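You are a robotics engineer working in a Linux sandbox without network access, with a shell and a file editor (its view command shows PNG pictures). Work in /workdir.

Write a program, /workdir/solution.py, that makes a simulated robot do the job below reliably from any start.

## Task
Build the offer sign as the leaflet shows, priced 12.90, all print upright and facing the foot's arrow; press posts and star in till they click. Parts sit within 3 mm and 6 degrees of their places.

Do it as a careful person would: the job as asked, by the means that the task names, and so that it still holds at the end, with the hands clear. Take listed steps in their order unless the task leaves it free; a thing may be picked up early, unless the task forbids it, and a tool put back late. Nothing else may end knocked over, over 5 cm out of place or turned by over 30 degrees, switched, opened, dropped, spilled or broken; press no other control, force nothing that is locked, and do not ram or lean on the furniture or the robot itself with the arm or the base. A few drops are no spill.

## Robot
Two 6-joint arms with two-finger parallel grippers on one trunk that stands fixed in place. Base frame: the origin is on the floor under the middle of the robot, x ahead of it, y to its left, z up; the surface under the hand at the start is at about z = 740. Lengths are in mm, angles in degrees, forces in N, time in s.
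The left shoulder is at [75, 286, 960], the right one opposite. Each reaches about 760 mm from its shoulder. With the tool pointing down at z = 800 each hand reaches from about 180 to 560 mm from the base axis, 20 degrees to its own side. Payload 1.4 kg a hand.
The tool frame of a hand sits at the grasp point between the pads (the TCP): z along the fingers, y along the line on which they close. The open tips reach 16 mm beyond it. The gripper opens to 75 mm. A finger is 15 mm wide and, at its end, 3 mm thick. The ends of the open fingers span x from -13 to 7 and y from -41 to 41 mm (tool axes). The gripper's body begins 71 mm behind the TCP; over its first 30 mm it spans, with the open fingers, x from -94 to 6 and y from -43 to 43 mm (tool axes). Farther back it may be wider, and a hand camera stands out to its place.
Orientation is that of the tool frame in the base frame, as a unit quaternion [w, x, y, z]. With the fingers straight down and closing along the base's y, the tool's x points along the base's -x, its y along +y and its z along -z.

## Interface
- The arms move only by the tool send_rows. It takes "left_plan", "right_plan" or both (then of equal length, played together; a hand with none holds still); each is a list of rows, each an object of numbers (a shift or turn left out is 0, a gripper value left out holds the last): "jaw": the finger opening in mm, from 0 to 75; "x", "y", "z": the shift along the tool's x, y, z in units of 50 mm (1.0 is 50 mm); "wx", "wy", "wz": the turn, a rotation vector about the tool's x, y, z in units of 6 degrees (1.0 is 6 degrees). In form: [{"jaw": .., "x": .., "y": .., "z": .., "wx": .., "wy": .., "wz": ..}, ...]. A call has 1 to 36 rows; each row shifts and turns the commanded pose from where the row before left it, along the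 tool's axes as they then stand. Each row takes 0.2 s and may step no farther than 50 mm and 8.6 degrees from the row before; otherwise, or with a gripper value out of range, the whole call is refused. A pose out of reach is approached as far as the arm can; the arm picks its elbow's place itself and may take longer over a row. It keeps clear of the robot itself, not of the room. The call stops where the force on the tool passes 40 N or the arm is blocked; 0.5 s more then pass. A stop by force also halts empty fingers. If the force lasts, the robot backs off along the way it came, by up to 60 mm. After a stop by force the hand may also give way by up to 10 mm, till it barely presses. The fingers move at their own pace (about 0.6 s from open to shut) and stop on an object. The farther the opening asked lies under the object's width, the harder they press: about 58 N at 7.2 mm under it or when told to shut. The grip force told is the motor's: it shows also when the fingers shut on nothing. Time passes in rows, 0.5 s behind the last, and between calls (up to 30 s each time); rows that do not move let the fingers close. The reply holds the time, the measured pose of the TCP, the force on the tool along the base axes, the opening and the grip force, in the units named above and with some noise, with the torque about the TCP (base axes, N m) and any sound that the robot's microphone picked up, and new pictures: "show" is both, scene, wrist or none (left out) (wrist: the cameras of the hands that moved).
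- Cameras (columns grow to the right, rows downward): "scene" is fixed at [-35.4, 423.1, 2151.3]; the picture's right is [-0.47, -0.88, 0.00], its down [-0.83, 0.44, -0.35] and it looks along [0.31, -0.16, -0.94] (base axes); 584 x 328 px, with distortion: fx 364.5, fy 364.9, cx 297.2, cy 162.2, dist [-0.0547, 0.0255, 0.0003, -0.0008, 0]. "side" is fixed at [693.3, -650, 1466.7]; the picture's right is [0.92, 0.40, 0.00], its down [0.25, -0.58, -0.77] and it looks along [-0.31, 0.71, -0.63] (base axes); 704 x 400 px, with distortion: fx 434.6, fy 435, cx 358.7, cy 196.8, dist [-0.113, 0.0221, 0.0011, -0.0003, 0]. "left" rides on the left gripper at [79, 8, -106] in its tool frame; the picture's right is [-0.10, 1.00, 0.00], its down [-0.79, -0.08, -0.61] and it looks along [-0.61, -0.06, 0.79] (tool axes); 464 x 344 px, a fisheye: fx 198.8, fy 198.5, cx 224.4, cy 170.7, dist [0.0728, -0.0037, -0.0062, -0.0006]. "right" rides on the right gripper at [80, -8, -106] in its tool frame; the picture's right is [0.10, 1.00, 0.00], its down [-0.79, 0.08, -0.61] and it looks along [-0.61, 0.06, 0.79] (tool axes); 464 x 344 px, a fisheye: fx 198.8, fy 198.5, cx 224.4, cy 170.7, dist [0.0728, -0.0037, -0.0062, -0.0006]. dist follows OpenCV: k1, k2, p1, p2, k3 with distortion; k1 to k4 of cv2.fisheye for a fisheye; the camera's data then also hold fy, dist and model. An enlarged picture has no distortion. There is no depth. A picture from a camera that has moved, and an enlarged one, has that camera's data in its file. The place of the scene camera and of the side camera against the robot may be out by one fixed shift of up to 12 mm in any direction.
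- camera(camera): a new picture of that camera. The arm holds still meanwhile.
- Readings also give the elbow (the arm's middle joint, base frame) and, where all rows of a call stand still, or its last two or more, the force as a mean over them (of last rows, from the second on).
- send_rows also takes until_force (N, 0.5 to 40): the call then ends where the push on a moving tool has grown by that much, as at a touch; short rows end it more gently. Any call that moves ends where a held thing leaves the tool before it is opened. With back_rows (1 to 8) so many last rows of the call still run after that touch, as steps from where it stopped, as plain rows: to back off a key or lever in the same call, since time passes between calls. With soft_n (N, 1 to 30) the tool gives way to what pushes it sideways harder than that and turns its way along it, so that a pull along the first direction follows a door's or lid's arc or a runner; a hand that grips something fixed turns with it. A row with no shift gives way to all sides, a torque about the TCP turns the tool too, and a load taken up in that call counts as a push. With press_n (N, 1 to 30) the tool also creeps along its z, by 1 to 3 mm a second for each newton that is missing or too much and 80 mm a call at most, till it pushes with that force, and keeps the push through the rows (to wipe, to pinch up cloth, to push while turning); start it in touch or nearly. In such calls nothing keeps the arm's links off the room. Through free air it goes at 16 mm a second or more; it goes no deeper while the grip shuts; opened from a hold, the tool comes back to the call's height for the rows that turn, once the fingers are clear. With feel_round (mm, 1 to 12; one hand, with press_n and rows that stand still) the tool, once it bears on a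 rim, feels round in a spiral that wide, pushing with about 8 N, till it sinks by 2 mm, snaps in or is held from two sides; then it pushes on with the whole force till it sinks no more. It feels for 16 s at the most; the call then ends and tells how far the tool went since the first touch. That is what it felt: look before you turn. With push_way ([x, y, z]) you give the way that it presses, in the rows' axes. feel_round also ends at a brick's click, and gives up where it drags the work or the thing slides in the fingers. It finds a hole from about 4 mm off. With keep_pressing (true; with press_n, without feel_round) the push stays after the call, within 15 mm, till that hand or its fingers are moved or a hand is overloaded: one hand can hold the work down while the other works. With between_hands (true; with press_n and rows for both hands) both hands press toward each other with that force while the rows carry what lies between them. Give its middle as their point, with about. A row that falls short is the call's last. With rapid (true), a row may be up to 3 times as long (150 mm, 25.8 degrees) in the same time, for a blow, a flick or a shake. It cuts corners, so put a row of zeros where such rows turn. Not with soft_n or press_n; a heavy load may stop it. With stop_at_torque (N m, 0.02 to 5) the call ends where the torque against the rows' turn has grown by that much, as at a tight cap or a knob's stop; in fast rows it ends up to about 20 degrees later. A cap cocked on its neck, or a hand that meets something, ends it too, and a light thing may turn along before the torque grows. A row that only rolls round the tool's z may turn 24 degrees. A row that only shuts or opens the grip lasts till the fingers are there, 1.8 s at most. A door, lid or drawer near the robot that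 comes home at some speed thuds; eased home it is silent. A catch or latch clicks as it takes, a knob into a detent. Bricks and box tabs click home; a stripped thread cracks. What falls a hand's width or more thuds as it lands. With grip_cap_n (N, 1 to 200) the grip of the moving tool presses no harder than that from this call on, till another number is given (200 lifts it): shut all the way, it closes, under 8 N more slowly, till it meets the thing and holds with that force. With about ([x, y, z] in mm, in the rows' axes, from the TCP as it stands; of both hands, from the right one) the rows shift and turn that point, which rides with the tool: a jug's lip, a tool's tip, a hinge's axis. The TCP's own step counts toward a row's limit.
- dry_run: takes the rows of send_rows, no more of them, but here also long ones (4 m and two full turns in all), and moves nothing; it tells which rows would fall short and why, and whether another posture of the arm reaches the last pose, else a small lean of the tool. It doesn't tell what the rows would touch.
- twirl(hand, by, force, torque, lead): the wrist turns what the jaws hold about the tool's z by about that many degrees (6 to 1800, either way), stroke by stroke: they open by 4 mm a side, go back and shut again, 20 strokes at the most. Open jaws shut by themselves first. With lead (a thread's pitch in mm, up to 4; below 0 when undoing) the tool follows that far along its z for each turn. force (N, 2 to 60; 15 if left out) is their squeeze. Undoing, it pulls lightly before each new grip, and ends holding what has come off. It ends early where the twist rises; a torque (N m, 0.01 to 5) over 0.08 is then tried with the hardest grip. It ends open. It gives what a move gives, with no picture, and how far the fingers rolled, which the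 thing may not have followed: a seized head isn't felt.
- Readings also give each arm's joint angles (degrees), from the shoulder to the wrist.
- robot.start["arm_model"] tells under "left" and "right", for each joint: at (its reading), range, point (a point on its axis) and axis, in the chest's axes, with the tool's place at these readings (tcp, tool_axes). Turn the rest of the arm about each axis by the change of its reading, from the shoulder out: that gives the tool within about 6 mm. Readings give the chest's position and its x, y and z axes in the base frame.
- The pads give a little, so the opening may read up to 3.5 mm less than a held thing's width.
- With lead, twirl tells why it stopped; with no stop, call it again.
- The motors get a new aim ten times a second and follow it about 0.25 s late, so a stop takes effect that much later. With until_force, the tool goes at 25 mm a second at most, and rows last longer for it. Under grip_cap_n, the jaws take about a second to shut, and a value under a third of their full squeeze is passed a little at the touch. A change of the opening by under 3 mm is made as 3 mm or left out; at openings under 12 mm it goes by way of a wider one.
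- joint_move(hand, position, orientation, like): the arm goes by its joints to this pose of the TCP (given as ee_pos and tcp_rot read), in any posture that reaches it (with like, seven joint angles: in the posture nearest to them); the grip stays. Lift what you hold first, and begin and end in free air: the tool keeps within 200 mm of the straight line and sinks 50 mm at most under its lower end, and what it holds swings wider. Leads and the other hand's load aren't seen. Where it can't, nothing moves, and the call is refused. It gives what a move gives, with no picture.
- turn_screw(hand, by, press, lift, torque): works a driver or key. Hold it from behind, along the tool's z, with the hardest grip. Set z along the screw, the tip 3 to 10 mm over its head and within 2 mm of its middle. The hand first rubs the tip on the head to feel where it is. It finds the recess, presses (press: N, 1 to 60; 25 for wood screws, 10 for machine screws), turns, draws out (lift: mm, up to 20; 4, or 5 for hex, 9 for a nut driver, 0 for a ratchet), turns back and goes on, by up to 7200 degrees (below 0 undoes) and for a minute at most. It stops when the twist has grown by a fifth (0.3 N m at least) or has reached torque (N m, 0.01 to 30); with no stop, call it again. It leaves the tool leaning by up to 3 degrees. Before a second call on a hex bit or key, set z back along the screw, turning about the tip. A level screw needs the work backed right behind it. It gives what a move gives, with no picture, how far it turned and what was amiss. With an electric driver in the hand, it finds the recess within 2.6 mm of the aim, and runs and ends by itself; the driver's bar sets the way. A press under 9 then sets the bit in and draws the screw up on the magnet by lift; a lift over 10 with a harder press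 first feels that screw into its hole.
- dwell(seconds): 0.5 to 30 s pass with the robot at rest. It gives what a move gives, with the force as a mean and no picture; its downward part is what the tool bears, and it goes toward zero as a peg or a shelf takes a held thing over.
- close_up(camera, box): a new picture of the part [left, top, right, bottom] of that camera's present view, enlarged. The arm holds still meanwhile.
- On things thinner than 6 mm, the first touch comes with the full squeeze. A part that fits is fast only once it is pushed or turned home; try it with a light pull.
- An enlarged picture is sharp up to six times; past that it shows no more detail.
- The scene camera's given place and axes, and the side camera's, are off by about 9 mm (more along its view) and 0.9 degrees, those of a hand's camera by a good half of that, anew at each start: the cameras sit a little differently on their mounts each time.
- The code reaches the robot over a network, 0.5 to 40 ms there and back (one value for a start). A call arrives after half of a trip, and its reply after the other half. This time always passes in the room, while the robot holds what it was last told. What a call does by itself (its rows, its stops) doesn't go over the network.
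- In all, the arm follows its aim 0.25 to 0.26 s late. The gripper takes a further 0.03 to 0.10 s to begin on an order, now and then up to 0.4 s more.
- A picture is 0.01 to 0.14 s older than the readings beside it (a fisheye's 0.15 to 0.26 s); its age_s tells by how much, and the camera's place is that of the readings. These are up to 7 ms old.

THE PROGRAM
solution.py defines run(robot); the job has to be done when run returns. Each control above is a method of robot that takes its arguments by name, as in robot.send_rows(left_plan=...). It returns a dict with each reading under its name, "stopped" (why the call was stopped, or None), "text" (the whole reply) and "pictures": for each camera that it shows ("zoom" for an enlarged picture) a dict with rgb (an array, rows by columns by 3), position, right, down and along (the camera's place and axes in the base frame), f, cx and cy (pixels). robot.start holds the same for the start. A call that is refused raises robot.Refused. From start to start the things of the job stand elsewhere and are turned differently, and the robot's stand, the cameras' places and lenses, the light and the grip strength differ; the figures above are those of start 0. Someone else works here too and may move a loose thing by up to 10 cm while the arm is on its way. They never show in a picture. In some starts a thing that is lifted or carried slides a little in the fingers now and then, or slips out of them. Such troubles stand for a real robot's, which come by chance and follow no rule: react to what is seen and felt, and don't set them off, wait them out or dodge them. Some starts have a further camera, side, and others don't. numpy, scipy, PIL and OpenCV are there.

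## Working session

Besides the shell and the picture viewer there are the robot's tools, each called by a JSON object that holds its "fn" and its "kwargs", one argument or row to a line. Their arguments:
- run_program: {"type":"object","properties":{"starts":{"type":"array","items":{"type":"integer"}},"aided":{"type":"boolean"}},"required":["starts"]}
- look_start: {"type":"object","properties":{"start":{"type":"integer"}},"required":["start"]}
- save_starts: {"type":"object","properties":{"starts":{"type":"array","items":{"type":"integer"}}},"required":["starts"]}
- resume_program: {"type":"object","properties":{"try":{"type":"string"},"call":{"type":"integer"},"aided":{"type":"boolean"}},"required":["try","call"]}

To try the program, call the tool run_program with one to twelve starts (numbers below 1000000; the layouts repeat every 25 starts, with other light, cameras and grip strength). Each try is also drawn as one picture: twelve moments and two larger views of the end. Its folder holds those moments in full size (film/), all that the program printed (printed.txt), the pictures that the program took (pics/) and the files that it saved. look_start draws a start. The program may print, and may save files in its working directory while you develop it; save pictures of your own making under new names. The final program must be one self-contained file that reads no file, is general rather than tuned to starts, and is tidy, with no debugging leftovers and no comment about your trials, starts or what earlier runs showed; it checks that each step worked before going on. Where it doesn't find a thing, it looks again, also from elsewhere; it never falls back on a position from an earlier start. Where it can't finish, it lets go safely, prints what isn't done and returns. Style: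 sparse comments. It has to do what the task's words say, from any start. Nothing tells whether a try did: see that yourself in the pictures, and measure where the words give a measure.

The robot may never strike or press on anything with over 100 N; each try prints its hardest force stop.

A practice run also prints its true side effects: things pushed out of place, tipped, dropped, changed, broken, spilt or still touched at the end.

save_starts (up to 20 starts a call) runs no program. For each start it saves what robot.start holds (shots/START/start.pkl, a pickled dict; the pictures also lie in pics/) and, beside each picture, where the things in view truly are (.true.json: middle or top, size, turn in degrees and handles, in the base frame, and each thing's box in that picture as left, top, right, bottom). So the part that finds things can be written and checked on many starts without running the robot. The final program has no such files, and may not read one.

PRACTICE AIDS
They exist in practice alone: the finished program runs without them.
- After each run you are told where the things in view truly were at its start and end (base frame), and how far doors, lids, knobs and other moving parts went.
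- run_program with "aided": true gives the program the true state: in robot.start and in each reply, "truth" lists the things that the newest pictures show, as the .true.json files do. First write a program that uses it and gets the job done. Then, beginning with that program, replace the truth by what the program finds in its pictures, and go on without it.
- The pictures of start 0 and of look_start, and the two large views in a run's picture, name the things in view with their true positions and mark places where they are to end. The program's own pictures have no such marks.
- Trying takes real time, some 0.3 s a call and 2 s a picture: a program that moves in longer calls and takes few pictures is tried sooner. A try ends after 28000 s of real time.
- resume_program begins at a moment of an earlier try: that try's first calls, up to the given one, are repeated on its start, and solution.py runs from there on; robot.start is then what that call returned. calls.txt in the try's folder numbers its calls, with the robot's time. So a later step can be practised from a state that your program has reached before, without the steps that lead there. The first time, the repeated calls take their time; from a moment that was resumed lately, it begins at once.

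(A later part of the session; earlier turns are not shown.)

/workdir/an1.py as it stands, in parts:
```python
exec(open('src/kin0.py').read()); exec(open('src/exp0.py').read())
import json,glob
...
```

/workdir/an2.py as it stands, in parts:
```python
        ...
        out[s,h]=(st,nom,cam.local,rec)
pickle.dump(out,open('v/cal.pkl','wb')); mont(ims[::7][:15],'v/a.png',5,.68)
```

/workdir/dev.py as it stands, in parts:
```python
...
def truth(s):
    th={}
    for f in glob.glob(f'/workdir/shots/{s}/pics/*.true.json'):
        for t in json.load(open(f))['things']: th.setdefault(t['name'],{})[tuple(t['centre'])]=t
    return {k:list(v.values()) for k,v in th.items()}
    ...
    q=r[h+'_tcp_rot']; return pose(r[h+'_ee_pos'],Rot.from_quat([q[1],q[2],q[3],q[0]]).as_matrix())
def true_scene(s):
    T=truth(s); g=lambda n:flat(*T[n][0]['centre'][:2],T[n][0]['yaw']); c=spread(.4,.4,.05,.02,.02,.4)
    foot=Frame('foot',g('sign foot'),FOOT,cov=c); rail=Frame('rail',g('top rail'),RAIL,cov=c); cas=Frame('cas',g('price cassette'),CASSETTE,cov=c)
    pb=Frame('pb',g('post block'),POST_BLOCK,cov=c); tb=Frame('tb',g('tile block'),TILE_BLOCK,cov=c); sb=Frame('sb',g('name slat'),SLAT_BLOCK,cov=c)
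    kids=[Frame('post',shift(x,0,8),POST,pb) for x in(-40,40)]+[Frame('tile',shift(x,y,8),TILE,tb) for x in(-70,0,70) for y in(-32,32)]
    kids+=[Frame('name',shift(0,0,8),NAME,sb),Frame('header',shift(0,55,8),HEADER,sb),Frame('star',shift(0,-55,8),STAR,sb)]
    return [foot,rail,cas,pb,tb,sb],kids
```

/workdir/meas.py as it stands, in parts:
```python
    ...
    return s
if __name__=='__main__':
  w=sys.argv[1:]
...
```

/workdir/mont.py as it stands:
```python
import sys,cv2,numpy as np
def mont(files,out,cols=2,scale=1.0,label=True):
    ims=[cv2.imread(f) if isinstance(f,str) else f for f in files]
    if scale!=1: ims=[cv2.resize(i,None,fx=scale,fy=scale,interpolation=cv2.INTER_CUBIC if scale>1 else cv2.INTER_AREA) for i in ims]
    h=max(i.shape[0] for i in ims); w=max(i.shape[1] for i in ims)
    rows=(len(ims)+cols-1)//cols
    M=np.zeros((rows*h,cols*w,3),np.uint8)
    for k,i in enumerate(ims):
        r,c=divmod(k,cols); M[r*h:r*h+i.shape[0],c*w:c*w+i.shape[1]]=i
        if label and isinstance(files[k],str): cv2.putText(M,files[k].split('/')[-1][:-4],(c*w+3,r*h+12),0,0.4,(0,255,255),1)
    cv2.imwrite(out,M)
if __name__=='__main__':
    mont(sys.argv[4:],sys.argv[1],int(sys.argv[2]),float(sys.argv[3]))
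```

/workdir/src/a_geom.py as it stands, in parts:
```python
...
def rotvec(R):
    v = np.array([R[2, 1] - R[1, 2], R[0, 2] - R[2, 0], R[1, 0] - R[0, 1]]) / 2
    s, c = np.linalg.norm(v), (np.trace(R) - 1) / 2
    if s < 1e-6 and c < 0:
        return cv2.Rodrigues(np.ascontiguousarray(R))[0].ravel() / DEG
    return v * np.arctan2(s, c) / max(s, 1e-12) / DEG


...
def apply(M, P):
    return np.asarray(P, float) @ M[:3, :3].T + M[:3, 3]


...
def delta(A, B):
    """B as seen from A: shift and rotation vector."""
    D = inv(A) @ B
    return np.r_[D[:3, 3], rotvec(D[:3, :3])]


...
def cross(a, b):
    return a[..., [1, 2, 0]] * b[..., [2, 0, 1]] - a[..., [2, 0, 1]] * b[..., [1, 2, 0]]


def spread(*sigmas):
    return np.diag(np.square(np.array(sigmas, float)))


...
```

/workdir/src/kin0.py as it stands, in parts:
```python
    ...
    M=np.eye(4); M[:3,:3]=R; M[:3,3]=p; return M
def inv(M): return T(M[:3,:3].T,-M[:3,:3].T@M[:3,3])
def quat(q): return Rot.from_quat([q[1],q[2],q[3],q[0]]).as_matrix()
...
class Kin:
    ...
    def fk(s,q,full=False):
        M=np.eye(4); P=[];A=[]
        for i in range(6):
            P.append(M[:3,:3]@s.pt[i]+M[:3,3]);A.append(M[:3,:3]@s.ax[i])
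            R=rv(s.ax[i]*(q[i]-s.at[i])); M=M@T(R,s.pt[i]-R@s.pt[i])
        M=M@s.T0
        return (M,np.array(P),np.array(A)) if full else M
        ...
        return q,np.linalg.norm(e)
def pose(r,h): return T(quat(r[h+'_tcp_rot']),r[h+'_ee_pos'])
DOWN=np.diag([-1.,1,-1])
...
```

View /workdir/v/a.png

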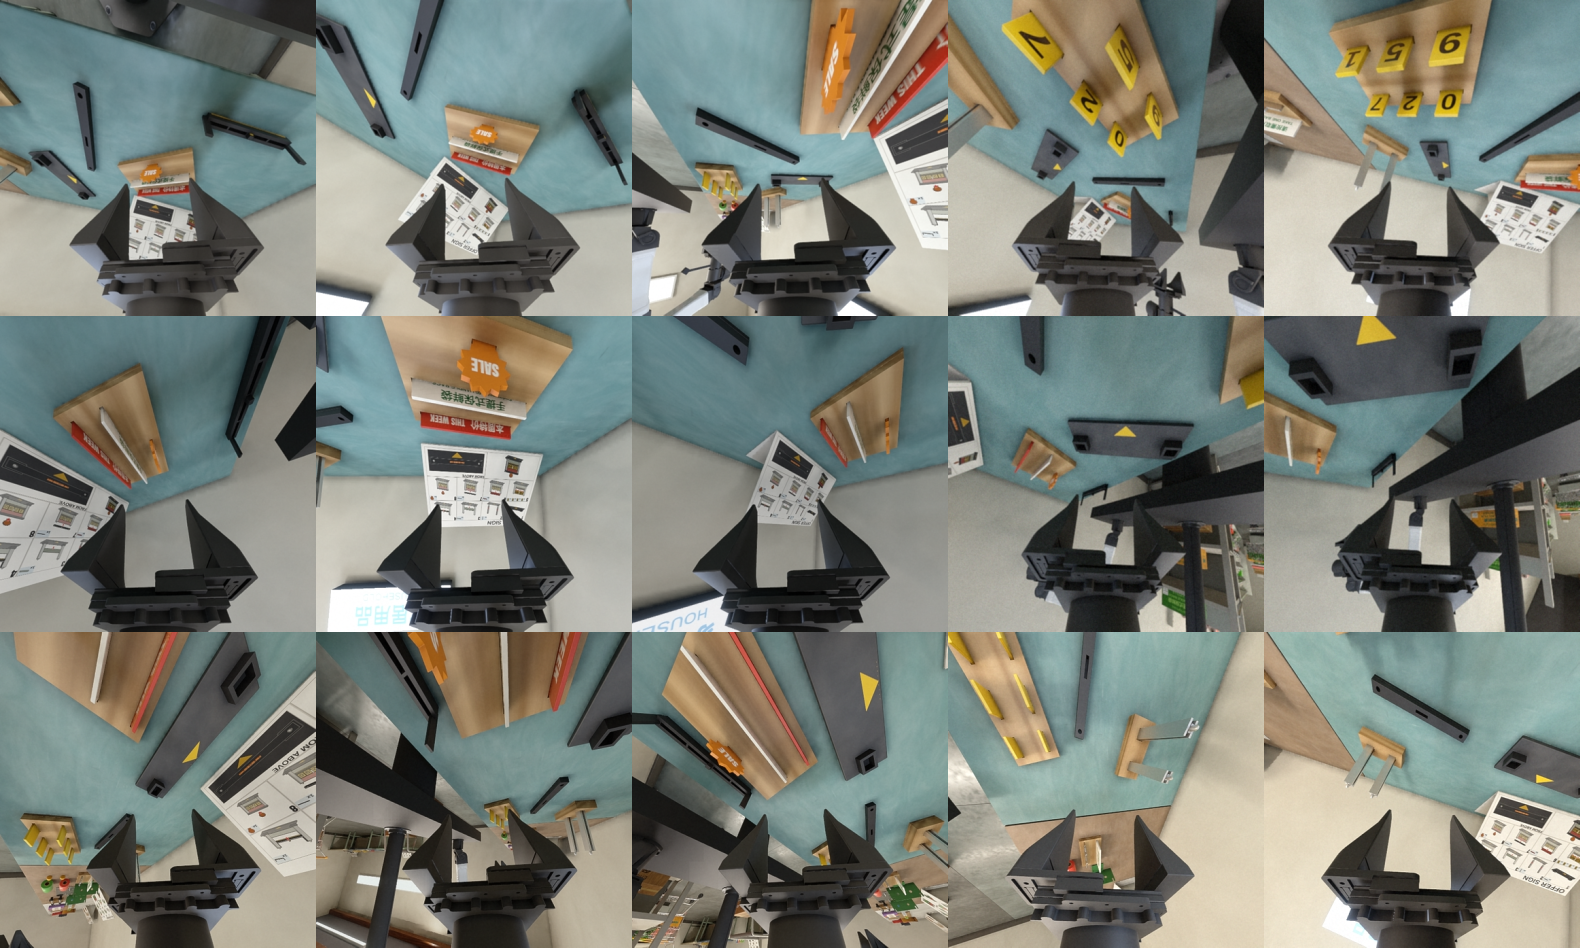

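```bash
cd /workdir; python3 - <<'E'
import re
s=open('dev.py').read()
s=s.replace("""def true_scene(s):
    T=truth(s); g=""","""def true_scene(s):
    T=truth(s)
    if 'post block' not in T:
        a,b=T['sign post'][:2]; T['post block']=[dict(centre=(np.array(a['centre'])+b['centre'])/2,yaw=a['yaw'])]
    g=""")
open('dev.py','w').write(s)
E
python3 an2.py | grep -v '^   '; cat > an3.py <<'E'
from dev import *
exec(open('src/kin0.py').read().split("def pose(")[0].replace('def inv(','def inv2(').replace('def T(','def T('))
out=pickle.load(open('v/cal.pkl','rb'))
for (s,h),(st,nom,mount,rec) in out.items():
    K=Kin(st,h); A=[];b=[];D=[]
    for q,R,M,cov,w,p in rec:
        Mk,P,Ax=K.fk(q,True); J=np.r_[(np.cross(Ax,R[:3,3]-P)@R[:3,:3]).T*DEG,(Ax@R[:3,:3]).T]
        d=delta(R,M); W=np.linalg.cholesky(np.linalg.inv(cov*2+spread(.4,.4,.4,.05,.05,.05))).T
        A.append(W@np.c_[J,np.eye(6)]); b.append(W@d); D.append((q,J,d,W))
    Pr=np.diag(1/np.r_[[2.]*6,1,1,1,.4,.4,.4]); x=np.linalg.lstsq(np.r_[np.concatenate(A),Pr],np.r_[np.concatenate(b),np.zeros(12)],rcond=None)[0]
    print(s,h,'offsets',x[:6],'mount',x[6:])
    res=np.array([d-np.c_[J,np.eye(6)]@x for q,J,d,W in D]); print('  rms',res.std(0))
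    if s==0:
      for q,J,d,W in D: print('    ',q.round(0),np.linalg.solve(J,d-x[6:]))
E
python3 an3.py
```

```text
0 left mount [-3.33 -2.16  4.11] [ 0.1  -0.12  0.23] (49, 0.5259253718347778) [0.85 0.49 0.24 0.24 0.33 0.13]
0 right mount [ 3.24 -0.38 -0.37] [ 0.07  0.33 -0.02] (52, 0.5525779875357123) [0.84 0.5  0.27 0.24 0.3  0.14]
5 left mount [-1.09  3.43 10.03] [-0.36  0.1  -0.39] (55, 0.5254110429326164) [0.75 0.47 0.24 0.23 0.29 0.13]
5 right mount [ 2.79 -2.44 -4.05] [-0.46 -0.17 -0.01] (50, 0.49243438226712505) [0.91 0.52 0.3  0.24 0.33 0.15]
10 left mount [-1.14 -7.51 -3.42] [-0.17 -0.06  0.07] (47, 0.49982923319961714) [0.88 0.53 0.29 0.24 0.32 0.14]
10 right mount [-3.91 -1.04  3.64] [-0.22 -0.13 -0.06] (51, 0.47409092346696147) [0.88 0.52 0.26 0.25 0.33 0.14]
0 left offsets [ 0.09  0.46 -0.48  0.95  0.77  0.62] mount [ 1.08 -0.12 -0.87  0.11  0.37 -0.02]
  rms [1.75 1.11 0.9  0.21 0.21 0.24]
     [  0. -20. 129.  51.  85.  17.] [ 0.68  0.53 -0.51  0.71  1.04  1.  ]
     [ 23.  17.  89.  56.  45. -53.] [-0.09  0.81 -1.3   1.89  1.19  0.41]
     [-8. 37. 75. 75. 72. 84.] [ 0.66  0.44 -1.12  0.98  1.02  0.96]
     [36. 41. 68. 74. 92. -9.] [-0.02  0.59 -0.71  0.89  1.12  0.78]
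     [ 10.  -6. 119.  49.  92. -21.] [ 0.25  0.68 -0.64  0.85  0.66  0.57]
     [ 33.   3. 104.  58. 122.  90.] [0.21 0.14 0.38 0.24 1.23 0.73]
     [ -7.  24.  87.  56.  96. 103.] [ 0.71  0.95 -1.48  1.64  0.91  0.6 ]
     [ -0. -15. 121.  45.  85.  41.] [ 0.26  0.31 -0.12  0.56  0.95  0.97]
     [ 24.  21. 101.  36.  60. -34.] [-0.11  0.35 -0.15  0.82  1.    0.53]
     [  9.   5. 107.  64.  55. -70.] [ 0.24  0.55 -0.44  0.81  0.77  0.61]
     [ 47.  35.  65.  77. 113.  58.] [-0.22  0.68 -0.74  1.05  0.93  0.4 ]
     [14. 16. 90. 62. 95. 69.] [ 0.46  0.2  -0.14  0.69  1.13  0.76]
     [  5.  48.  56.  66.  51. -60.] [ 0.18  0.53 -0.69  1.1   0.52  0.77]
     [ 11.   6. 114.  32.  59. -12.] [ 0.07  0.27 -0.25  0.86  1.04  0.76]
     [ 10.   3. 124.  26.  62. -41.] [ 0.22  0.48 -0.59  1.19  0.79  0.58]
     [  3.  22.  78.  60.  56. -76.] [ 0.28  0.5  -0.53  1.12  0.62  0.69]
     [  4.   6. 123.  24. 108.  75.] [ 0.4   0.56 -0.7   1.14  0.96  0.61]
     [ 15.  34.  67.  62. 101. -72.] [ 0.13  0.96 -1.47  1.7   0.52  0.45]
0 right offsets [-0.7   0.74 -0.79  1.44 -1.35 -3.18] mount [ 0.41  0.04  0.26  0.12  0.35 -0.13]
  rms [1.87 2.08 1.18 0.26 0.28 0.17]
     [ 38.  18.  84.  68.  94. -52.] [-0.93  1.26 -1.54  2.01 -1.36 -3.18]
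     [ 18.  10. 109.  56.  73.  94.] [-0.09  0.84 -1.47  1.95 -0.71 -2.75]
     [  6.   2. 119.  62. 107. -90.] [-0.23  0.99 -1.22  1.26 -1.59 -2.72]
     [ 40.  -9. 133.  24.  93. -15.] [-1.37  0.73 -0.19  1.03 -1.65 -3.79]
     [-17.   9. 104.  51.  71. -25.] [-0.15  0.16 -0.22  0.98 -1.55 -2.39]
     [ 24.   6. 100.  53.  76. -11.] [-0.89  0.54 -0.17  0.99 -1.27 -3.27]
     [  1.  25.  62.  79.  60. -60.] [-0.13  1.29 -2.22  2.17 -1.1  -2.75]
     [ 25. -17. 123.  69. 132.  76.] [-0.68  0.64 -0.58  0.91 -1.6  -3.3 ]
     [ 31.  12.  83.  70.  93. -96.] [-0.91  1.08 -1.44  1.81 -1.46 -3.21]
     [ 35.  28.  63.  64.  93. -50.] [-0.71  1.09 -1.28  1.82 -1.23 -3.18]
     [ 53.  -6. 120.  44. 130.  48.] [-1.09  0.51 -0.07  0.73 -1.47 -3.77]
     [ 14.  -6. 114.  33.  73. -26.] [-0.52  0.71 -0.41  1.24 -1.48 -3.22]
     [ 42.  33.  65.  81.  96. -43.] [-0.97  1.54 -2.11  2.09 -1.24 -3.09]
     [ 43.  25.  98.  42. 113.   5.] [-1.07  0.7  -0.56  1.23 -1.48 -3.67]
     [ 18. -30. 134.  46.  91. -40.] [-0.12  0.57 -0.5   1.15 -1.03 -2.85]
     [  7.   7. 114.  54. 104. -61.] [-0.35  0.16 -0.72  1.32 -1.75 -2.8 ]
     [ 34.  31.  79.  80. 104.  98.] [-0.77  1.05 -1.54  1.43 -1.08 -3.05]
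     [ 51.  27.  82.  65. 124.  55.] [-0.86  1.23 -1.2   1.77 -1.15 -3.09]
5 left offsets [-0.07  0.71 -0.6   0.88  0.34 -1.24] mount [ 2.15  0.36 -1.2   0.1   0.11  0.02]
  rms [2.58 1.97 1.17 0.32 0.43 0.2 ]
5 right offsets [-0.09  2.73 -2.3   3.53  2.22 -5.05] mount [-2.88 -3.32 -2.26 -0.31  0.3   0.04]
  rms [3.61 4.8  3.4  0.28 0.3  0.21]
10 left offsets [ 0.05 -1.2   2.06 -2.58 -0.19  1.69] mount [ 0.91  0.16 -4.89  0.    0.25 -0.09]
  rms [1.7  1.98 1.42 0.28 0.2  0.22]
10 right offsets [ 0.14  1.88 -2.12  2.09  1.01 -2.34] mount [ 1.49  0.47 -1.48  0.26  0.07 -0.18]
  rms [2.65 2.35 1.76 0.33 0.53 0.25]
```

View /workdir/v/a.png

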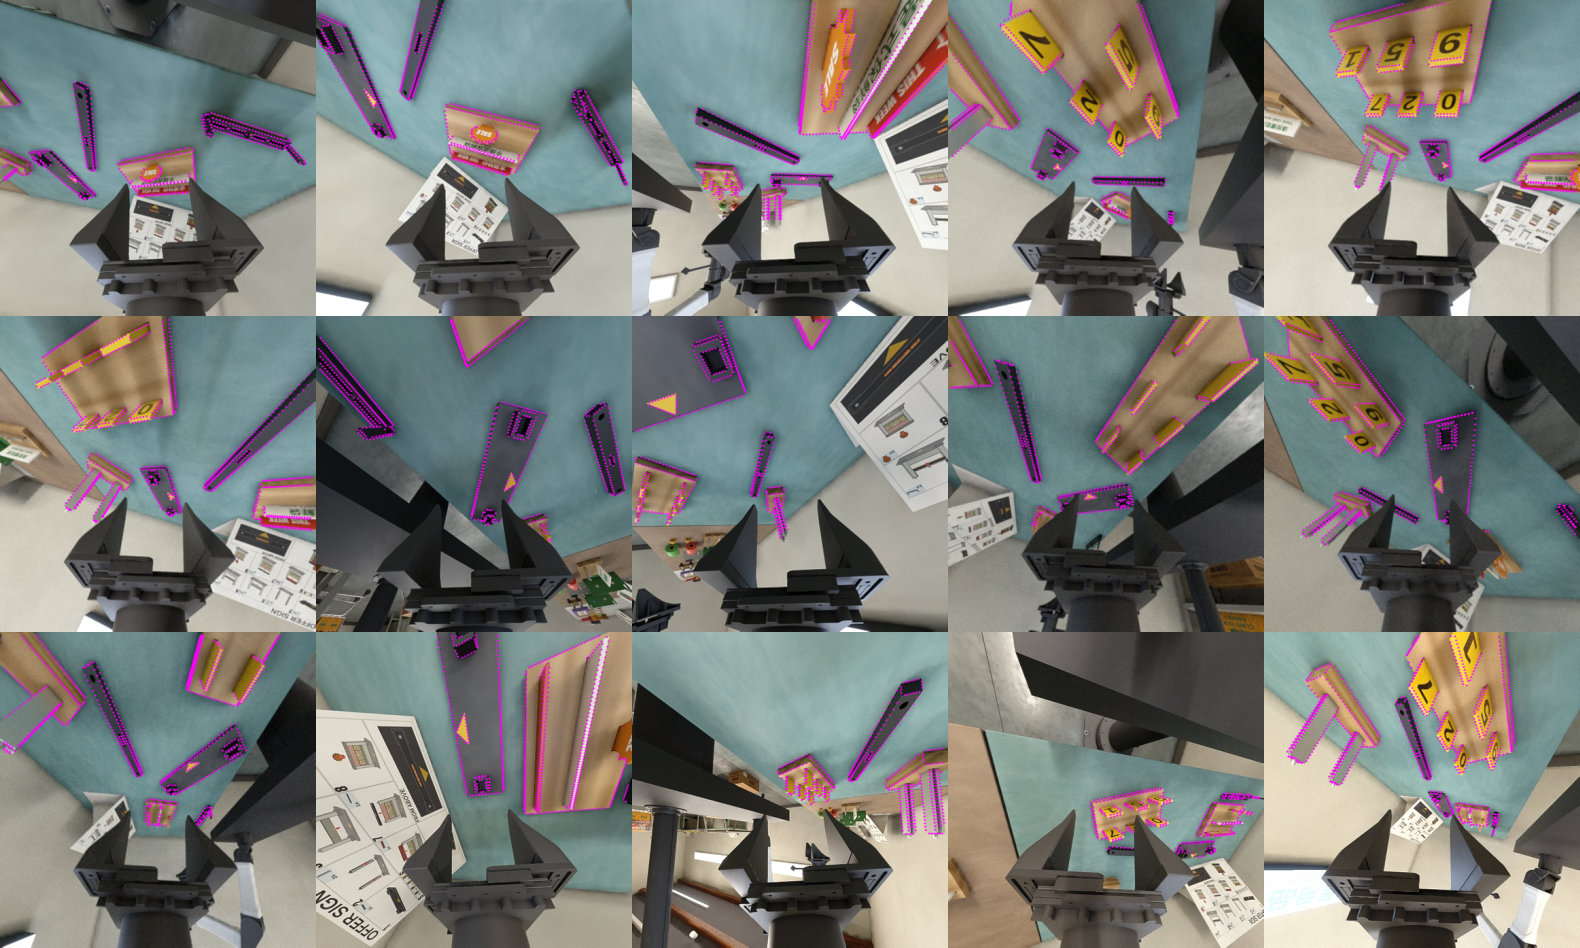

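```bash
cd /workdir; cat > an3.py <<'E'
from dev import *
exec(open('src/kin0.py').read().split("def pose(")[0].replace('def inv(','def inv2(').replace('def T(','def T('))
out=pickle.load(open('v/cal.pkl','rb'))
MASS=[(1,.0),(2,1.3),(3,1.0),(4,.45),(5,.4),(6,.7)]
def grav(K,q):
    M,P,A=K.fk(q,True); pts=[(1,(P[1]+P[2])/2,1.4),(2,(P[2]+P[3])/2,1.0),(3,P[4],.45),(4,P[5],.4),(5,apply(M,(-30,0,-90)),.8)]
    return np.array([sum(np.cross(c-P[j],[0,0,-9.81*m])@A[j] for k,c,m in pts if k>=j) for j in range(6)])/1000
def run(name,feat,sig,show=False):
  tot=[]
  for (s,h),(st,nom,mount,rec) in out.items():
    K=Kin(st,h); D=[]
    for q,R,M,cov,w,p in rec:
        Mk,P,Ax=K.fk(q,True); J=np.r_[(np.cross(Ax,R[:3,3]-P)@R[:3,:3]).T*DEG,(Ax@R[:3,:3]).T]
        d=delta(R,M); W=np.linalg.cholesky(np.linalg.inv(cov*3+spread(.5,.5,.5,.08,.08,.08))).T
        D.append((feat(K,q,J,R),d,W))
    def solve(D):
        Pr=np.diag(1/np.array(sig,float)); return np.linalg.lstsq(np.r_[np.concatenate([W@F for F,d,W in D]),Pr],np.r_[np.concatenate([W@d for F,d,W in D]),np.zeros(len(sig))],rcond=None)[0]
    res=np.array([D[i][1]-D[i][0]@solve(D[:i]+D[i+1:]) for i in range(len(D))]); tot.append(np.sqrt((res**2).mean(0)))
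    if show: print(s,h,solve(D),tot[-1])
  print(name,np.mean(tot,0))
I=np.eye(6); S0=[2]*6+[1.5,1.5,1.5,.4,.4,.4]
def B(R): return np.kron(np.eye(2),R[:3,:3].T)
if __name__=='__main__':
  run('off',lambda K,q,J,R:np.c_[J,I],S0)
  run('off+tool',lambda K,q,J,R:np.c_[J,I],[2]*6+[5,5,5,2,2,2],True)
  run('off+base',lambda K,q,J,R:np.c_[J,I,B(R)[:,:3]],S0+[8]*3,True)
  run('off+gain',lambda K,q,J,R:np.c_[J,I,J*(q-K.at)/100],S0+[1]*6,True)
  run('off+grav',lambda K,q,J,R:np.c_[J,I,J*grav(K,q)],S0+[.3,.3,.3,1,1,1],True)
  run('off+grav+sign',lambda K,q,J,R:np.c_[J,I,J*grav(K,q),J*np.tanh(grav(K,q)/.05)],S0+[.3,.3,.3,1,1,1]+[.5]*6,True)
  for k in [(5,'right'),(10,'left'),(10,'right')]:
    st,nom,mount,rec=out[k]; print(k)
    for q,R,M,cov,w,p in rec: print('  ',q.round(0),R[:3,3].round(0),M[:3,3]-R[:3,3],rotvec(M[:3,:3]@R[:3,:3].T),delta(R,M),round(w,2))
E
python3 an3.py
```

```text
off [2.74 2.72 1.82 0.33 0.37 0.23]
0 left [ 0.1   0.46 -0.46  0.92  0.78  0.3   1.06 -0.38 -0.94  0.1   0.38 -0.34] [2.01 1.29 1.04 0.24 0.23 0.26]
0 right [-0.69  0.71 -0.74  1.4  -1.34 -1.7   0.37 -1.13  0.36  0.12  0.37 -1.6 ] [2.13 2.38 1.34 0.3  0.31 0.18]
5 left [-0.06  0.7  -0.59  0.88  0.35 -0.57  2.26  0.85 -1.06  0.09  0.09  0.69] [3.1  2.18 1.41 0.37 0.49 0.22]
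5 right [-0.11  2.71 -2.23  3.46  2.22 -1.66 -3.04 -5.96 -2.3  -0.32  0.3  -3.37] [4.27 5.79 3.73 0.43 0.44 0.23]
10 left [ 0.05 -1.16  2.07 -2.61 -0.19  0.88  0.92 -0.46 -5.25  0.01  0.24 -0.89] [1.86 2.21 1.53 0.32 0.23 0.24]
10 right [ 0.14  1.82 -1.99  1.98  1.02 -1.08  1.39 -0.46 -1.56  0.27  0.09 -1.43] [3.13 2.6  1.91 0.34 0.56 0.27]
off+tool [2.75 2.74 1.83 0.33 0.37 0.23]
0 left [ 0.23 -0.29  0.31  0.99  0.75  0.73  0.79 -0.55 -2.55  0.06  0.31 -0.01  4.74 -0.03 -2.23] [1.37 0.96 1.12 0.26 0.23 0.25]
0 right [-0.35 -0.27  0.56  1.34 -1.41 -2.82  0.93  0.33 -2.87  0.26  0.25 -0.14  8.3   0.43 -1.77] [1.36 1.2  1.52 0.35 0.31 0.22]
5 left [ 0.17 -0.41  1.33  0.36  0.1  -0.97  0.94  0.11 -3.24 -0.02  0.03  0.05  8.44 -0.27  0.21] [1.84 1.35 1.35 0.35 0.46 0.22]
5 right [ 0.48 -1.12  0.85  4.44  2.   -4.29  0.14 -0.58 -5.18  0.26  0.11 -0.14 22.21  5.68 -9.12] [1.47 0.88 1.16 0.32 0.41 0.22]
10 left [ 0.06 -0.08  0.05 -1.84 -0.24  1.73  1.11  0.05 -3.53 -0.05  0.34 -0.07 -6.42  2.7  -1.09] [1.37 0.78 0.61 0.26 0.24 0.22]
10 right [ 0.35  0.01  0.17  1.74  1.04 -2.24  0.52  0.01 -4.02  0.27  0.09 -0.1   9.49  2.1  -2.58] [1.53 1.61 1.71 0.4  0.58 0.28]
off+base [1.49 1.13 1.25 0.32 0.37 0.23]
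0 left [-0.27  0.63 -0.48  0.68  0.86  0.59  1.46 -0.27 -1.63  0.15  0.19 -0.02 -1.56 -0.87 -0.64 -0.73 -0.24 -0.16] [0.97 1.05 0.81 0.23 0.21 0.23]
0 right [-0.73  1.16 -1.29  1.46 -1.32 -3.23  1.08 -0.13 -0.12  0.06  0.09 -0.13 -1.68 -0.82 -0.59 -1.64 -0.42 -0.13] [1.6  1.1  1.17 0.33 0.33 0.32]
5 left [-0.21  0.7  -1.43  1.5   0.27 -1.24  2.48 -0.19  2.31  0.1  -0.18  0.08 -1.41 -0.24 -0.28 -1.94 -0.92  0.09] [1.94 1.32 1.25 0.29 0.48 0.28]
5 right [-0.48  3.43 -3.38  3.88  2.26 -5.09 -0.07 -2.02 -0.56 -0.22 -0.14 -0.14 -3.45 -3.15 -1.02 -1.75 -0.81 -0.44] [2.56 3.2  2.64 0.66 0.3  0.52]
10 left [ 0.04 -1.92  2.09 -2.55 -0.24  1.65  0.96  0.19 -1.75 -0.06  0.25 -0.08  0.25  1.18 -0.86 -1.38 -0.94 -0.11] [1.24 1.57 0.9  0.25 0.23 0.26]
10 right [-0.21  1.69 -2.39  2.17  0.97 -2.4   1.36  0.34  0.69  0.2  -0.04 -0.11 -1.42 -0.46 -0.34 -2.13 -0.58  0.08] [1.89 1.57 1.64 0.37 0.5  0.4 ]
off+gain [1.7  1.64 1.4  0.35 0.34 0.33]
0 left [ 0.11  0.42 -1.44  0.92  0.8   0.62  1.28 -0.04 -0.6   0.1   0.36 -0.03  0.    0.01  0.15  0.16 -0.12 -0.33] [1.98 1.31 1.11 0.26 0.25 0.25]
0 right [-0.75  0.43 -2.48  1.3  -1.45 -3.24 -0.04 -0.21  1.03  0.21  0.33 -0.15  0.    0.03  0.3   0.39 -0.22 -0.82] [2.05 1.93 1.17 0.25 0.4  0.17]
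5 left [-0.11  0.81 -0.94  1.08  0.25 -1.21  2.78  0.13  0.63  0.08 -0.01  0.08 -0.   -0.01 -0.02  0.55 -0.21  1.22] [2.41 2.13 1.44 0.3  0.54 0.19]
5 right [-0.15  3.69 -6.51  4.02  2.1  -4.95 -2.25 -3.   -0.85 -0.15  0.33 -0.14  0.   -0.12  0.68 -0.39  0.4  -0.39] [4.35 5.68 2.95 0.49 0.42 0.28]
10 left [ 0.03 -2.98  2.22 -2.31 -0.22  1.68  1.24  0.04 -1.77 -0.05  0.29 -0.07  0.    0.15 -0.04  0.34  0.87  1.73] [1.46 1.73 0.95 0.27 0.22 0.22]
10 right [ 0.1   1.8  -2.1   1.83  1.   -2.44  2.    0.57 -0.05  0.27  0.09 -0.13  0.   -0.02  0.01  0.48 -0.23  1.74] [2.91 2.18 1.58 0.33 0.58 0.26]
off+grav [2.53 2.49 1.53 0.32 0.4  0.23]
0 left [ 0.14  0.43 -1.01  0.83  0.8   0.64  1.26  0.06 -0.68  0.09  0.32 -0.03 -0.    0.    0.09 -0.07  0.58 -0.05  0.    0.03 -0.06  0.24 -0.19  0.  ] [2.01 1.17 1.11 0.23 0.26 0.25]
0 right [-0.73  0.32 -2.79  1.18 -1.51 -3.23 -0.33 -0.52  1.2   0.28  0.27 -0.12  0.    0.04  0.38  0.21  1.43 -0.07 -0.    0.02 -0.17  0.31 -0.44 -0.08] [1.89 1.81 1.18 0.28 0.31 0.18]
5 left [-0.12  0.81 -1.76  1.18  0.23 -1.22  2.81  0.13  0.89  0.07 -0.    0.08 -0.   -0.02  0.14  0.16 -0.03  0.04  0.    0.05 -0.11  0.24 -0.03  0.14] [2.35 2.17 1.46 0.31 0.51 0.2 ]
5 right [-0.13  3.51 -6.06  4.21  1.99 -4.94 -1.73 -2.9   0.55 -0.13  0.42 -0.13  0.   -0.13  0.62 -0.62  2.97  0.03  0.    0.22 -0.38  0.26 -0.59  0.01] [4.41 5.58 2.78 0.5  0.44 0.28]
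10 left [ 0.04 -2.76  2.08 -2.28 -0.18  1.69  1.34  0.04 -1.8  -0.04  0.26 -0.07 -0.    0.15 -0.05  0.32  0.45 -0.04 -0.   -0.17  0.13  0.02  0.11  0.21] [1.47 1.71 0.96 0.28 0.22 0.22]
10 right [ 0.09  1.53 -2.15  1.62  1.1  -2.45  1.53  0.68  0.03  0.22  0.19 -0.13  0.   -0.02  0.1   0.16  2.53  0.08  0.    0.1  -0.13  0.2  -0.83  0.25] [2.76 1.76 1.49 0.3  0.54 0.28]
off+grav+sign [2.48 2.37 1.5  0.31 0.38 0.23]
(5, 'right')
   [ 50.  13. 106.  50. 102. -10.] [302. -79. 913.] [ 11.57 -15.55  -0.15] [-6.34  1.1   4.07] [  7.38 -17.65   3.11   1.61   4.83  -5.66] 0.59
   [ -5.  12. 101.  80.  86. -44.] [ 298. -340.  948.] [4.62 0.03 2.3 ] [-0.28  3.35  5.17] [-3.25 -2.33 -3.27 -1.3   3.78 -4.69] 0.47
   [ 28.  -3. 118.  51.  79. -75.] [ 334. -165.  934.] [ 7.23 -9.21 -5.12] [-4.45  1.15  4.04] [11.78 -3.85  3.1  -3.27  3.22 -4.05] 0.59
   [ 29.  26.  80.  66.  52. -91.] [392. -35. 956.] [ 7.74 -7.76 -7.08] [-3.27 -0.52  3.32] [12.9  -1.81 -0.77 -3.24  2.6  -2.18] 0.57
   [ 24.   7.  94.  73.  81. -63.] [ 346. -186.  988.] [ 5.33 -6.44 -2.14] [-3.73  1.78  4.96] [ 6.52 -5.54  1.08 -2.5   3.72 -4.65] 0.59
   [ 17.  26.  63.  67. 102.  34.] [ 486. -182. 1026.] [-4.29 -4.15 -5.72] [-5.38  3.78  3.69] [ 4.74 -5.75  3.59  4.12  2.06 -5.96] 0.64
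   [ 23.  12.  85.  63.  98. -49.] [ 430. -202. 1019.] [ 3.88 -8.43 -3.  ] [-4.99  2.82  3.78] [ 7.13 -5.22  4.13 -1.6   4.05 -5.31] 0.56
   [ 16.   5. 110.  56.  87. -70.] [ 368. -244.  931.] [ 4.68 -4.1  -1.79] [-3.67  2.88  4.62] [ 3.99 -4.68  2.03 -3.09  3.24 -4.8 ] 0.6
   [ 15.  -4. 118.  58.  64. -63.] [ 305. -195.  938.] [ 4.17 -5.62 -6.  ] [-3.14  0.97  4.04] [ 6.9  -5.46  2.73 -2.13  3.57 -3.15] 0.53
   [ 56.  30.  84.  65. 107.  34.] [290. -11. 906.] [ 12.38 -17.51   1.62] [-6.14  0.99  4.42] [ -4.96 -20.49   4.26   4.37   1.91  -5.96] 0.58
   [ 37.  19.  91.  67.  41. -81.] [289.  -6. 962.] [12.02 -7.82 -7.17] [-2.71 -0.65  3.61] [13.45 -6.89 -5.35 -3.09  2.95 -1.6 ] 0.59
   [ -7.  -7. 132.  41.  75. -91.] [ 337. -334.  890.] [ 1.9   4.01 -6.09] [-2.3   2.91  4.2 ] [-2.46  0.01  7.12 -3.75  1.53 -3.87] 0.54
   [ 36.  21.  85.  79.  96. -16.] [ 323. -146.  964.] [ 10.61 -10.69   4.31] [-4.01  2.37  4.74] [  2.41 -15.21  -2.87   1.11   4.24  -4.99] 0.58
   [ 26.  -2. 116.  54.  75.  92.] [299. -88. 959.] [ -0.63  -8.   -11.35] [-4.1   1.09  4.62] [-9.59 -6.    8.08  3.97 -2.33 -4.26] 0.55
   [33. 30. 54. 72. 93.  5.] [ 440.  -58. 1039.] [  2.36 -13.12  -7.08] [-5.81  1.26  3.47] [  6.64 -12.65   4.88   2.67   3.76  -5.11] 0.55
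   [-9. 16. 91. 84. 74.  1.] [ 320. -293.  981.] [ 0.21 -0.22  0.55] [-0.36  2.56  5.17] [-0.13 -0.02 -0.61  1.79  3.69 -4.07] 0.51
   [ 20.  20.  70.  71.  65. -53.] [ 433. -124. 1032.] [ 3.67 -7.71 -7.13] [-4.22  0.67  3.23] [ 9.46 -5.12  2.82 -1.46  4.18 -3.02] 0.61
   [ 22.  12. 107.  58.  81. -14.] [ 320. -177.  906.] [  4.75 -10.79  -0.45] [-3.44  2.08  4.66] [  2.52 -11.45  -1.32   1.21   4.32  -4.21] 0.55
(10, 'left')
   [ 23.  33.  75.  55.  89. -32.] [484. 146. 924.] [-2.82 -0.08  2.55] [-1.06 -1.21  1.92] [ 0.79 -1.91 -3.2  -0.9  -1.26 -1.97] 0.65
   [ 46.  -5. 116.  36.  97.  25.] [302.  48. 970.] [-5.82 -3.41  5.27] [-1.92 -0.31  1.3 ] [ 1.   -6.05 -5.97  0.77 -1.18 -1.87] 0.64
   [ -3.   8. 121.  50.  66.  45.] [321. 216. 900.] [-0.34  0.68  3.22] [-0.08 -1.28  1.21] [ 0.65 -0.31 -3.23  1.24 -1.1  -0.59] 0.61
   [ -8. -12. 120.  48. 109.  44.] [338. 365. 967.] [0.62 1.03 4.42] [-1.27 -2.5   0.88] [-3.24 -0.2  -3.24  1.98 -0.45 -2.11] 0.61
   [  3.  26.  93.  61. 106. -11.] [399. 336. 900.] [-0.19  0.87  0.37] [-0.6  -2.1   1.86] [ 0.41  0.87 -0.12  0.19 -1.6  -2.37] 0.64
   [-13.  43.  65.  64.  77.  68.] [532. 327. 907.] [0.15 0.08 4.52] [-0.01 -1.69  1.24] [ 0.6  -1.1  -4.35  1.83 -0.52 -0.88] 0.63
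   [ 24.  20. 102.  32.  76. -60.] [458. 121. 900.] [-3.16  1.11  3.67] [-1.04 -0.91  1.64] [-0.53 -1.9  -4.56 -1.51 -0.64 -1.38] 0.66
   [ 12.  16. 102.  72.  54. -97.] [343. 177. 919.] [0.51 1.88 1.64] [ 0.29 -1.13  1.17] [ 0.56 -0.23 -2.47 -1.53  0.49 -0.37] 0.6
   [ 32.   4. 124.  38. 124.  86.] [364. 175. 889.] [-1.7  -4.09  4.23] [-2.35 -1.89  1.2 ] [ 1.34 -1.84 -5.69  1.63  0.55 -2.75] 0.59
   [ 34.  39.  58.  66. 104. 103.] [489.   7. 965.] [-1.82 -4.01  4.92] [-1.86 -1.23  1.54] [ 3.51 -1.47 -5.39  1.45  0.68 -2.19] 0.65
   [ 38.  42.  69.  66. 111.  -6.] [427.  95. 898.] [-3.87 -2.77 -0.4 ] [-1.61 -1.57  1.89] [ 0.88 -4.51 -1.31  0.04 -1.43 -2.57] 0.65
   [ 14.  23.  85.  76. 100.  23.] [369. 233. 944.] [ 1.08 -2.56  0.73] [-0.88 -1.76  1.59] [-0.68 -2.5  -1.24  1.15 -1.27 -1.86] 0.62
   [ 28.  36.  75.  69.  42. -83.] [388.  21. 922.] [-1.1   2.66  1.07] [ 0.15 -0.8   1.16] [ 0.7  -2.15 -2.07 -1.34  0.35 -0.31] 0.65
   [ 14.  15.  87.  56. 105.  57.] [463. 210. 992.] [-1.48 -4.25  4.4 ] [-1.62 -1.7   1.15] [ 2.   -2.87 -5.23  1.66 -0.33 -1.99] 0.59
   [  24.   19.   94.   69.   85. -101.] [396. 179. 924.] [0.02 1.46 3.4 ] [-0.84 -1.76  1.98] [ 0.89 -0.89 -3.47 -2.09  0.29 -1.81] 0.61
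   [ 26.  14. 100.  28.  76.  -7.] [444.  72. 960.] [-4.71 -0.13  4.51] [-1.15 -0.66  1.47] [ 0.03 -3.65 -5.4  -0.5  -1.41 -1.29] 0.61
   [ 30.  20.  82.  64. 109.  16.] [408. 151. 972.] [-3.04 -2.5   2.  ] [-1.88 -1.47  1.66] [ 1.63 -2.4  -3.33  0.9  -1.3  -2.44] 0.6
   [ -4.   4. 109.  35.  64. -63.] [459. 291. 971.] [-3.32  1.81  4.84] [-0.71 -1.09  1.22] [-0.57 -0.4  -6.11 -1.39 -0.72 -0.86] 0.59
(10, 'right')
   [ 42.  25.  89.  65. 113.  55.] [348. -85. 913.] [ 1.65 -5.41  0.55] [-2.97  1.2   2.14] [-2.71 -4.77  1.48  2.26 -0.1  -3.11] 0.6
   [-20.  22. 100.  76.  77. -21.] [ 296. -360.  911.] [2.17 0.83 0.92] [0.14 0.88 2.9 ] [-1.94  1.18 -1.04  0.47  1.77 -2.42] 0.53
   [ -3.  12.  89.  68.  80. -34.] [ 397. -310.  985.] [-0.64 -1.64 -0.94] [-1.32  1.12  2.07] [ 1.62 -1.06  0.5  -0.04  1.74 -2.07] 0.53
   [-19.  16.  77.  70.  81.  78.] [ 462. -365. 1035.] [-2.76  5.97 -2.39] [-0.88  1.59  2.49] [ 5.47 -4.02  1.68  1.71 -0.22 -2.56] 0.57
   [ -3.  17.  80.  66.  82. 106.] [ 490. -258. 1021.] [-2.06  1.93 -2.54] [-1.32  1.43  2.09] [ 0.68 -3.12  2.06  1.41 -1.19 -2.19] 0.62
   [ 32.  23.  67.  70. 129.  60.] [ 459. -137. 1039.] [-1.   -2.77 -0.52] [-3.07  2.04  1.44] [-0.21 -2.83  0.93  1.72 -0.12 -3.56] 0.67
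   [ 25.  33.  58.  54.  70. -54.] [ 528.  -53. 1023.] [ 2.33 -0.83 -4.09] [-2.98 -0.12  1.61] [ 3.07 -1.12  3.48 -0.91  2.31 -2.31] 0.49
   [ 40.   7.  96.  34. 116.  44.] [ 429.  -47. 1033.] [-0.37 -3.94 -6.  ] [-4.18  0.8   1.06] [ 3.43 -5.35  3.36  2.15  0.48 -3.79] 0.68
   [ -1. -33. 138.  34.  62. -50.] [ 324. -254.  982.] [ 0.17 -0.67 -4.55] [-2.25  0.21  0.97] [ 3.59  0.75  2.78 -0.26  1.57 -1.87] 0.59
   [ 35.  26.  99.  37.  46. -71.] [363.  15. 895.] [ 3.5  -4.1  -4.22] [-2.26 -1.29  0.94] [ 6.66 -1.37 -0.76 -0.6   2.48 -1.07] 0.63
   [ 43.  28.  62.  69. 126.  38.] [ 430.  -55. 1029.] [-0.05 -3.71 -1.01] [-4.02  1.25  1.54] [ 0.9  -3.39  1.57  2.13  0.5  -3.91] 0.66
   [ 39.  16. 111.  32.  52. -58.] [314.  -3. 892.] [ 2.73 -2.95 -6.01] [-2.39 -1.33  1.51] [ 6.64 -2.01  2.04 -0.47  2.65 -1.58] 0.61
   [  2.  10. 100.  73.  74.  48.] [ 334. -210.  973.] [-1.52  0.56 -0.09] [-1.12  0.71  2.79] [ 1.41 -0.73  0.31  1.9   0.12 -2.44] 0.62
   [ -2.  14.  93.  85.  83. -72.] [ 332. -331.  966.] [3.21 0.71 0.21] [-0.4   0.37  2.86] [-1.8  -2.64 -0.77 -0.34  1.16 -2.65] 0.54
   [ 18.  10. 115.  48. 130.  51.] [ 370. -283.  902.] [-0.9  -1.67  1.39] [-2.04  2.71  1.76] [-0.8  -2.19 -0.34  1.54  0.1  -3.5 ] 0.59
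   [16. 30. 82. 72. 69. 31.] [ 374. -122.  939.] [ 0.36 -1.94 -1.03] [-1.58  0.14  2.77] [-1.01 -1.97  0.26  2.17  0.46 -2.3 ] 0.57
   [ 40.  12. 104.  36.  59. -72.] [353.   7. 948.] [ 3.08 -3.34 -5.37] [-2.85 -1.33  0.95] [ 6.79  0.16  1.84 -1.04  2.72 -1.53] 0.63
   [ 39.   1. 104.  82. 104. -87.] [ 302. -208.  995.] [6.28 0.57 2.3 ] [-1.84  0.82  2.64] [ 3.92 -5.05 -2.05 -1.09  1.3  -2.86] 0.63
```

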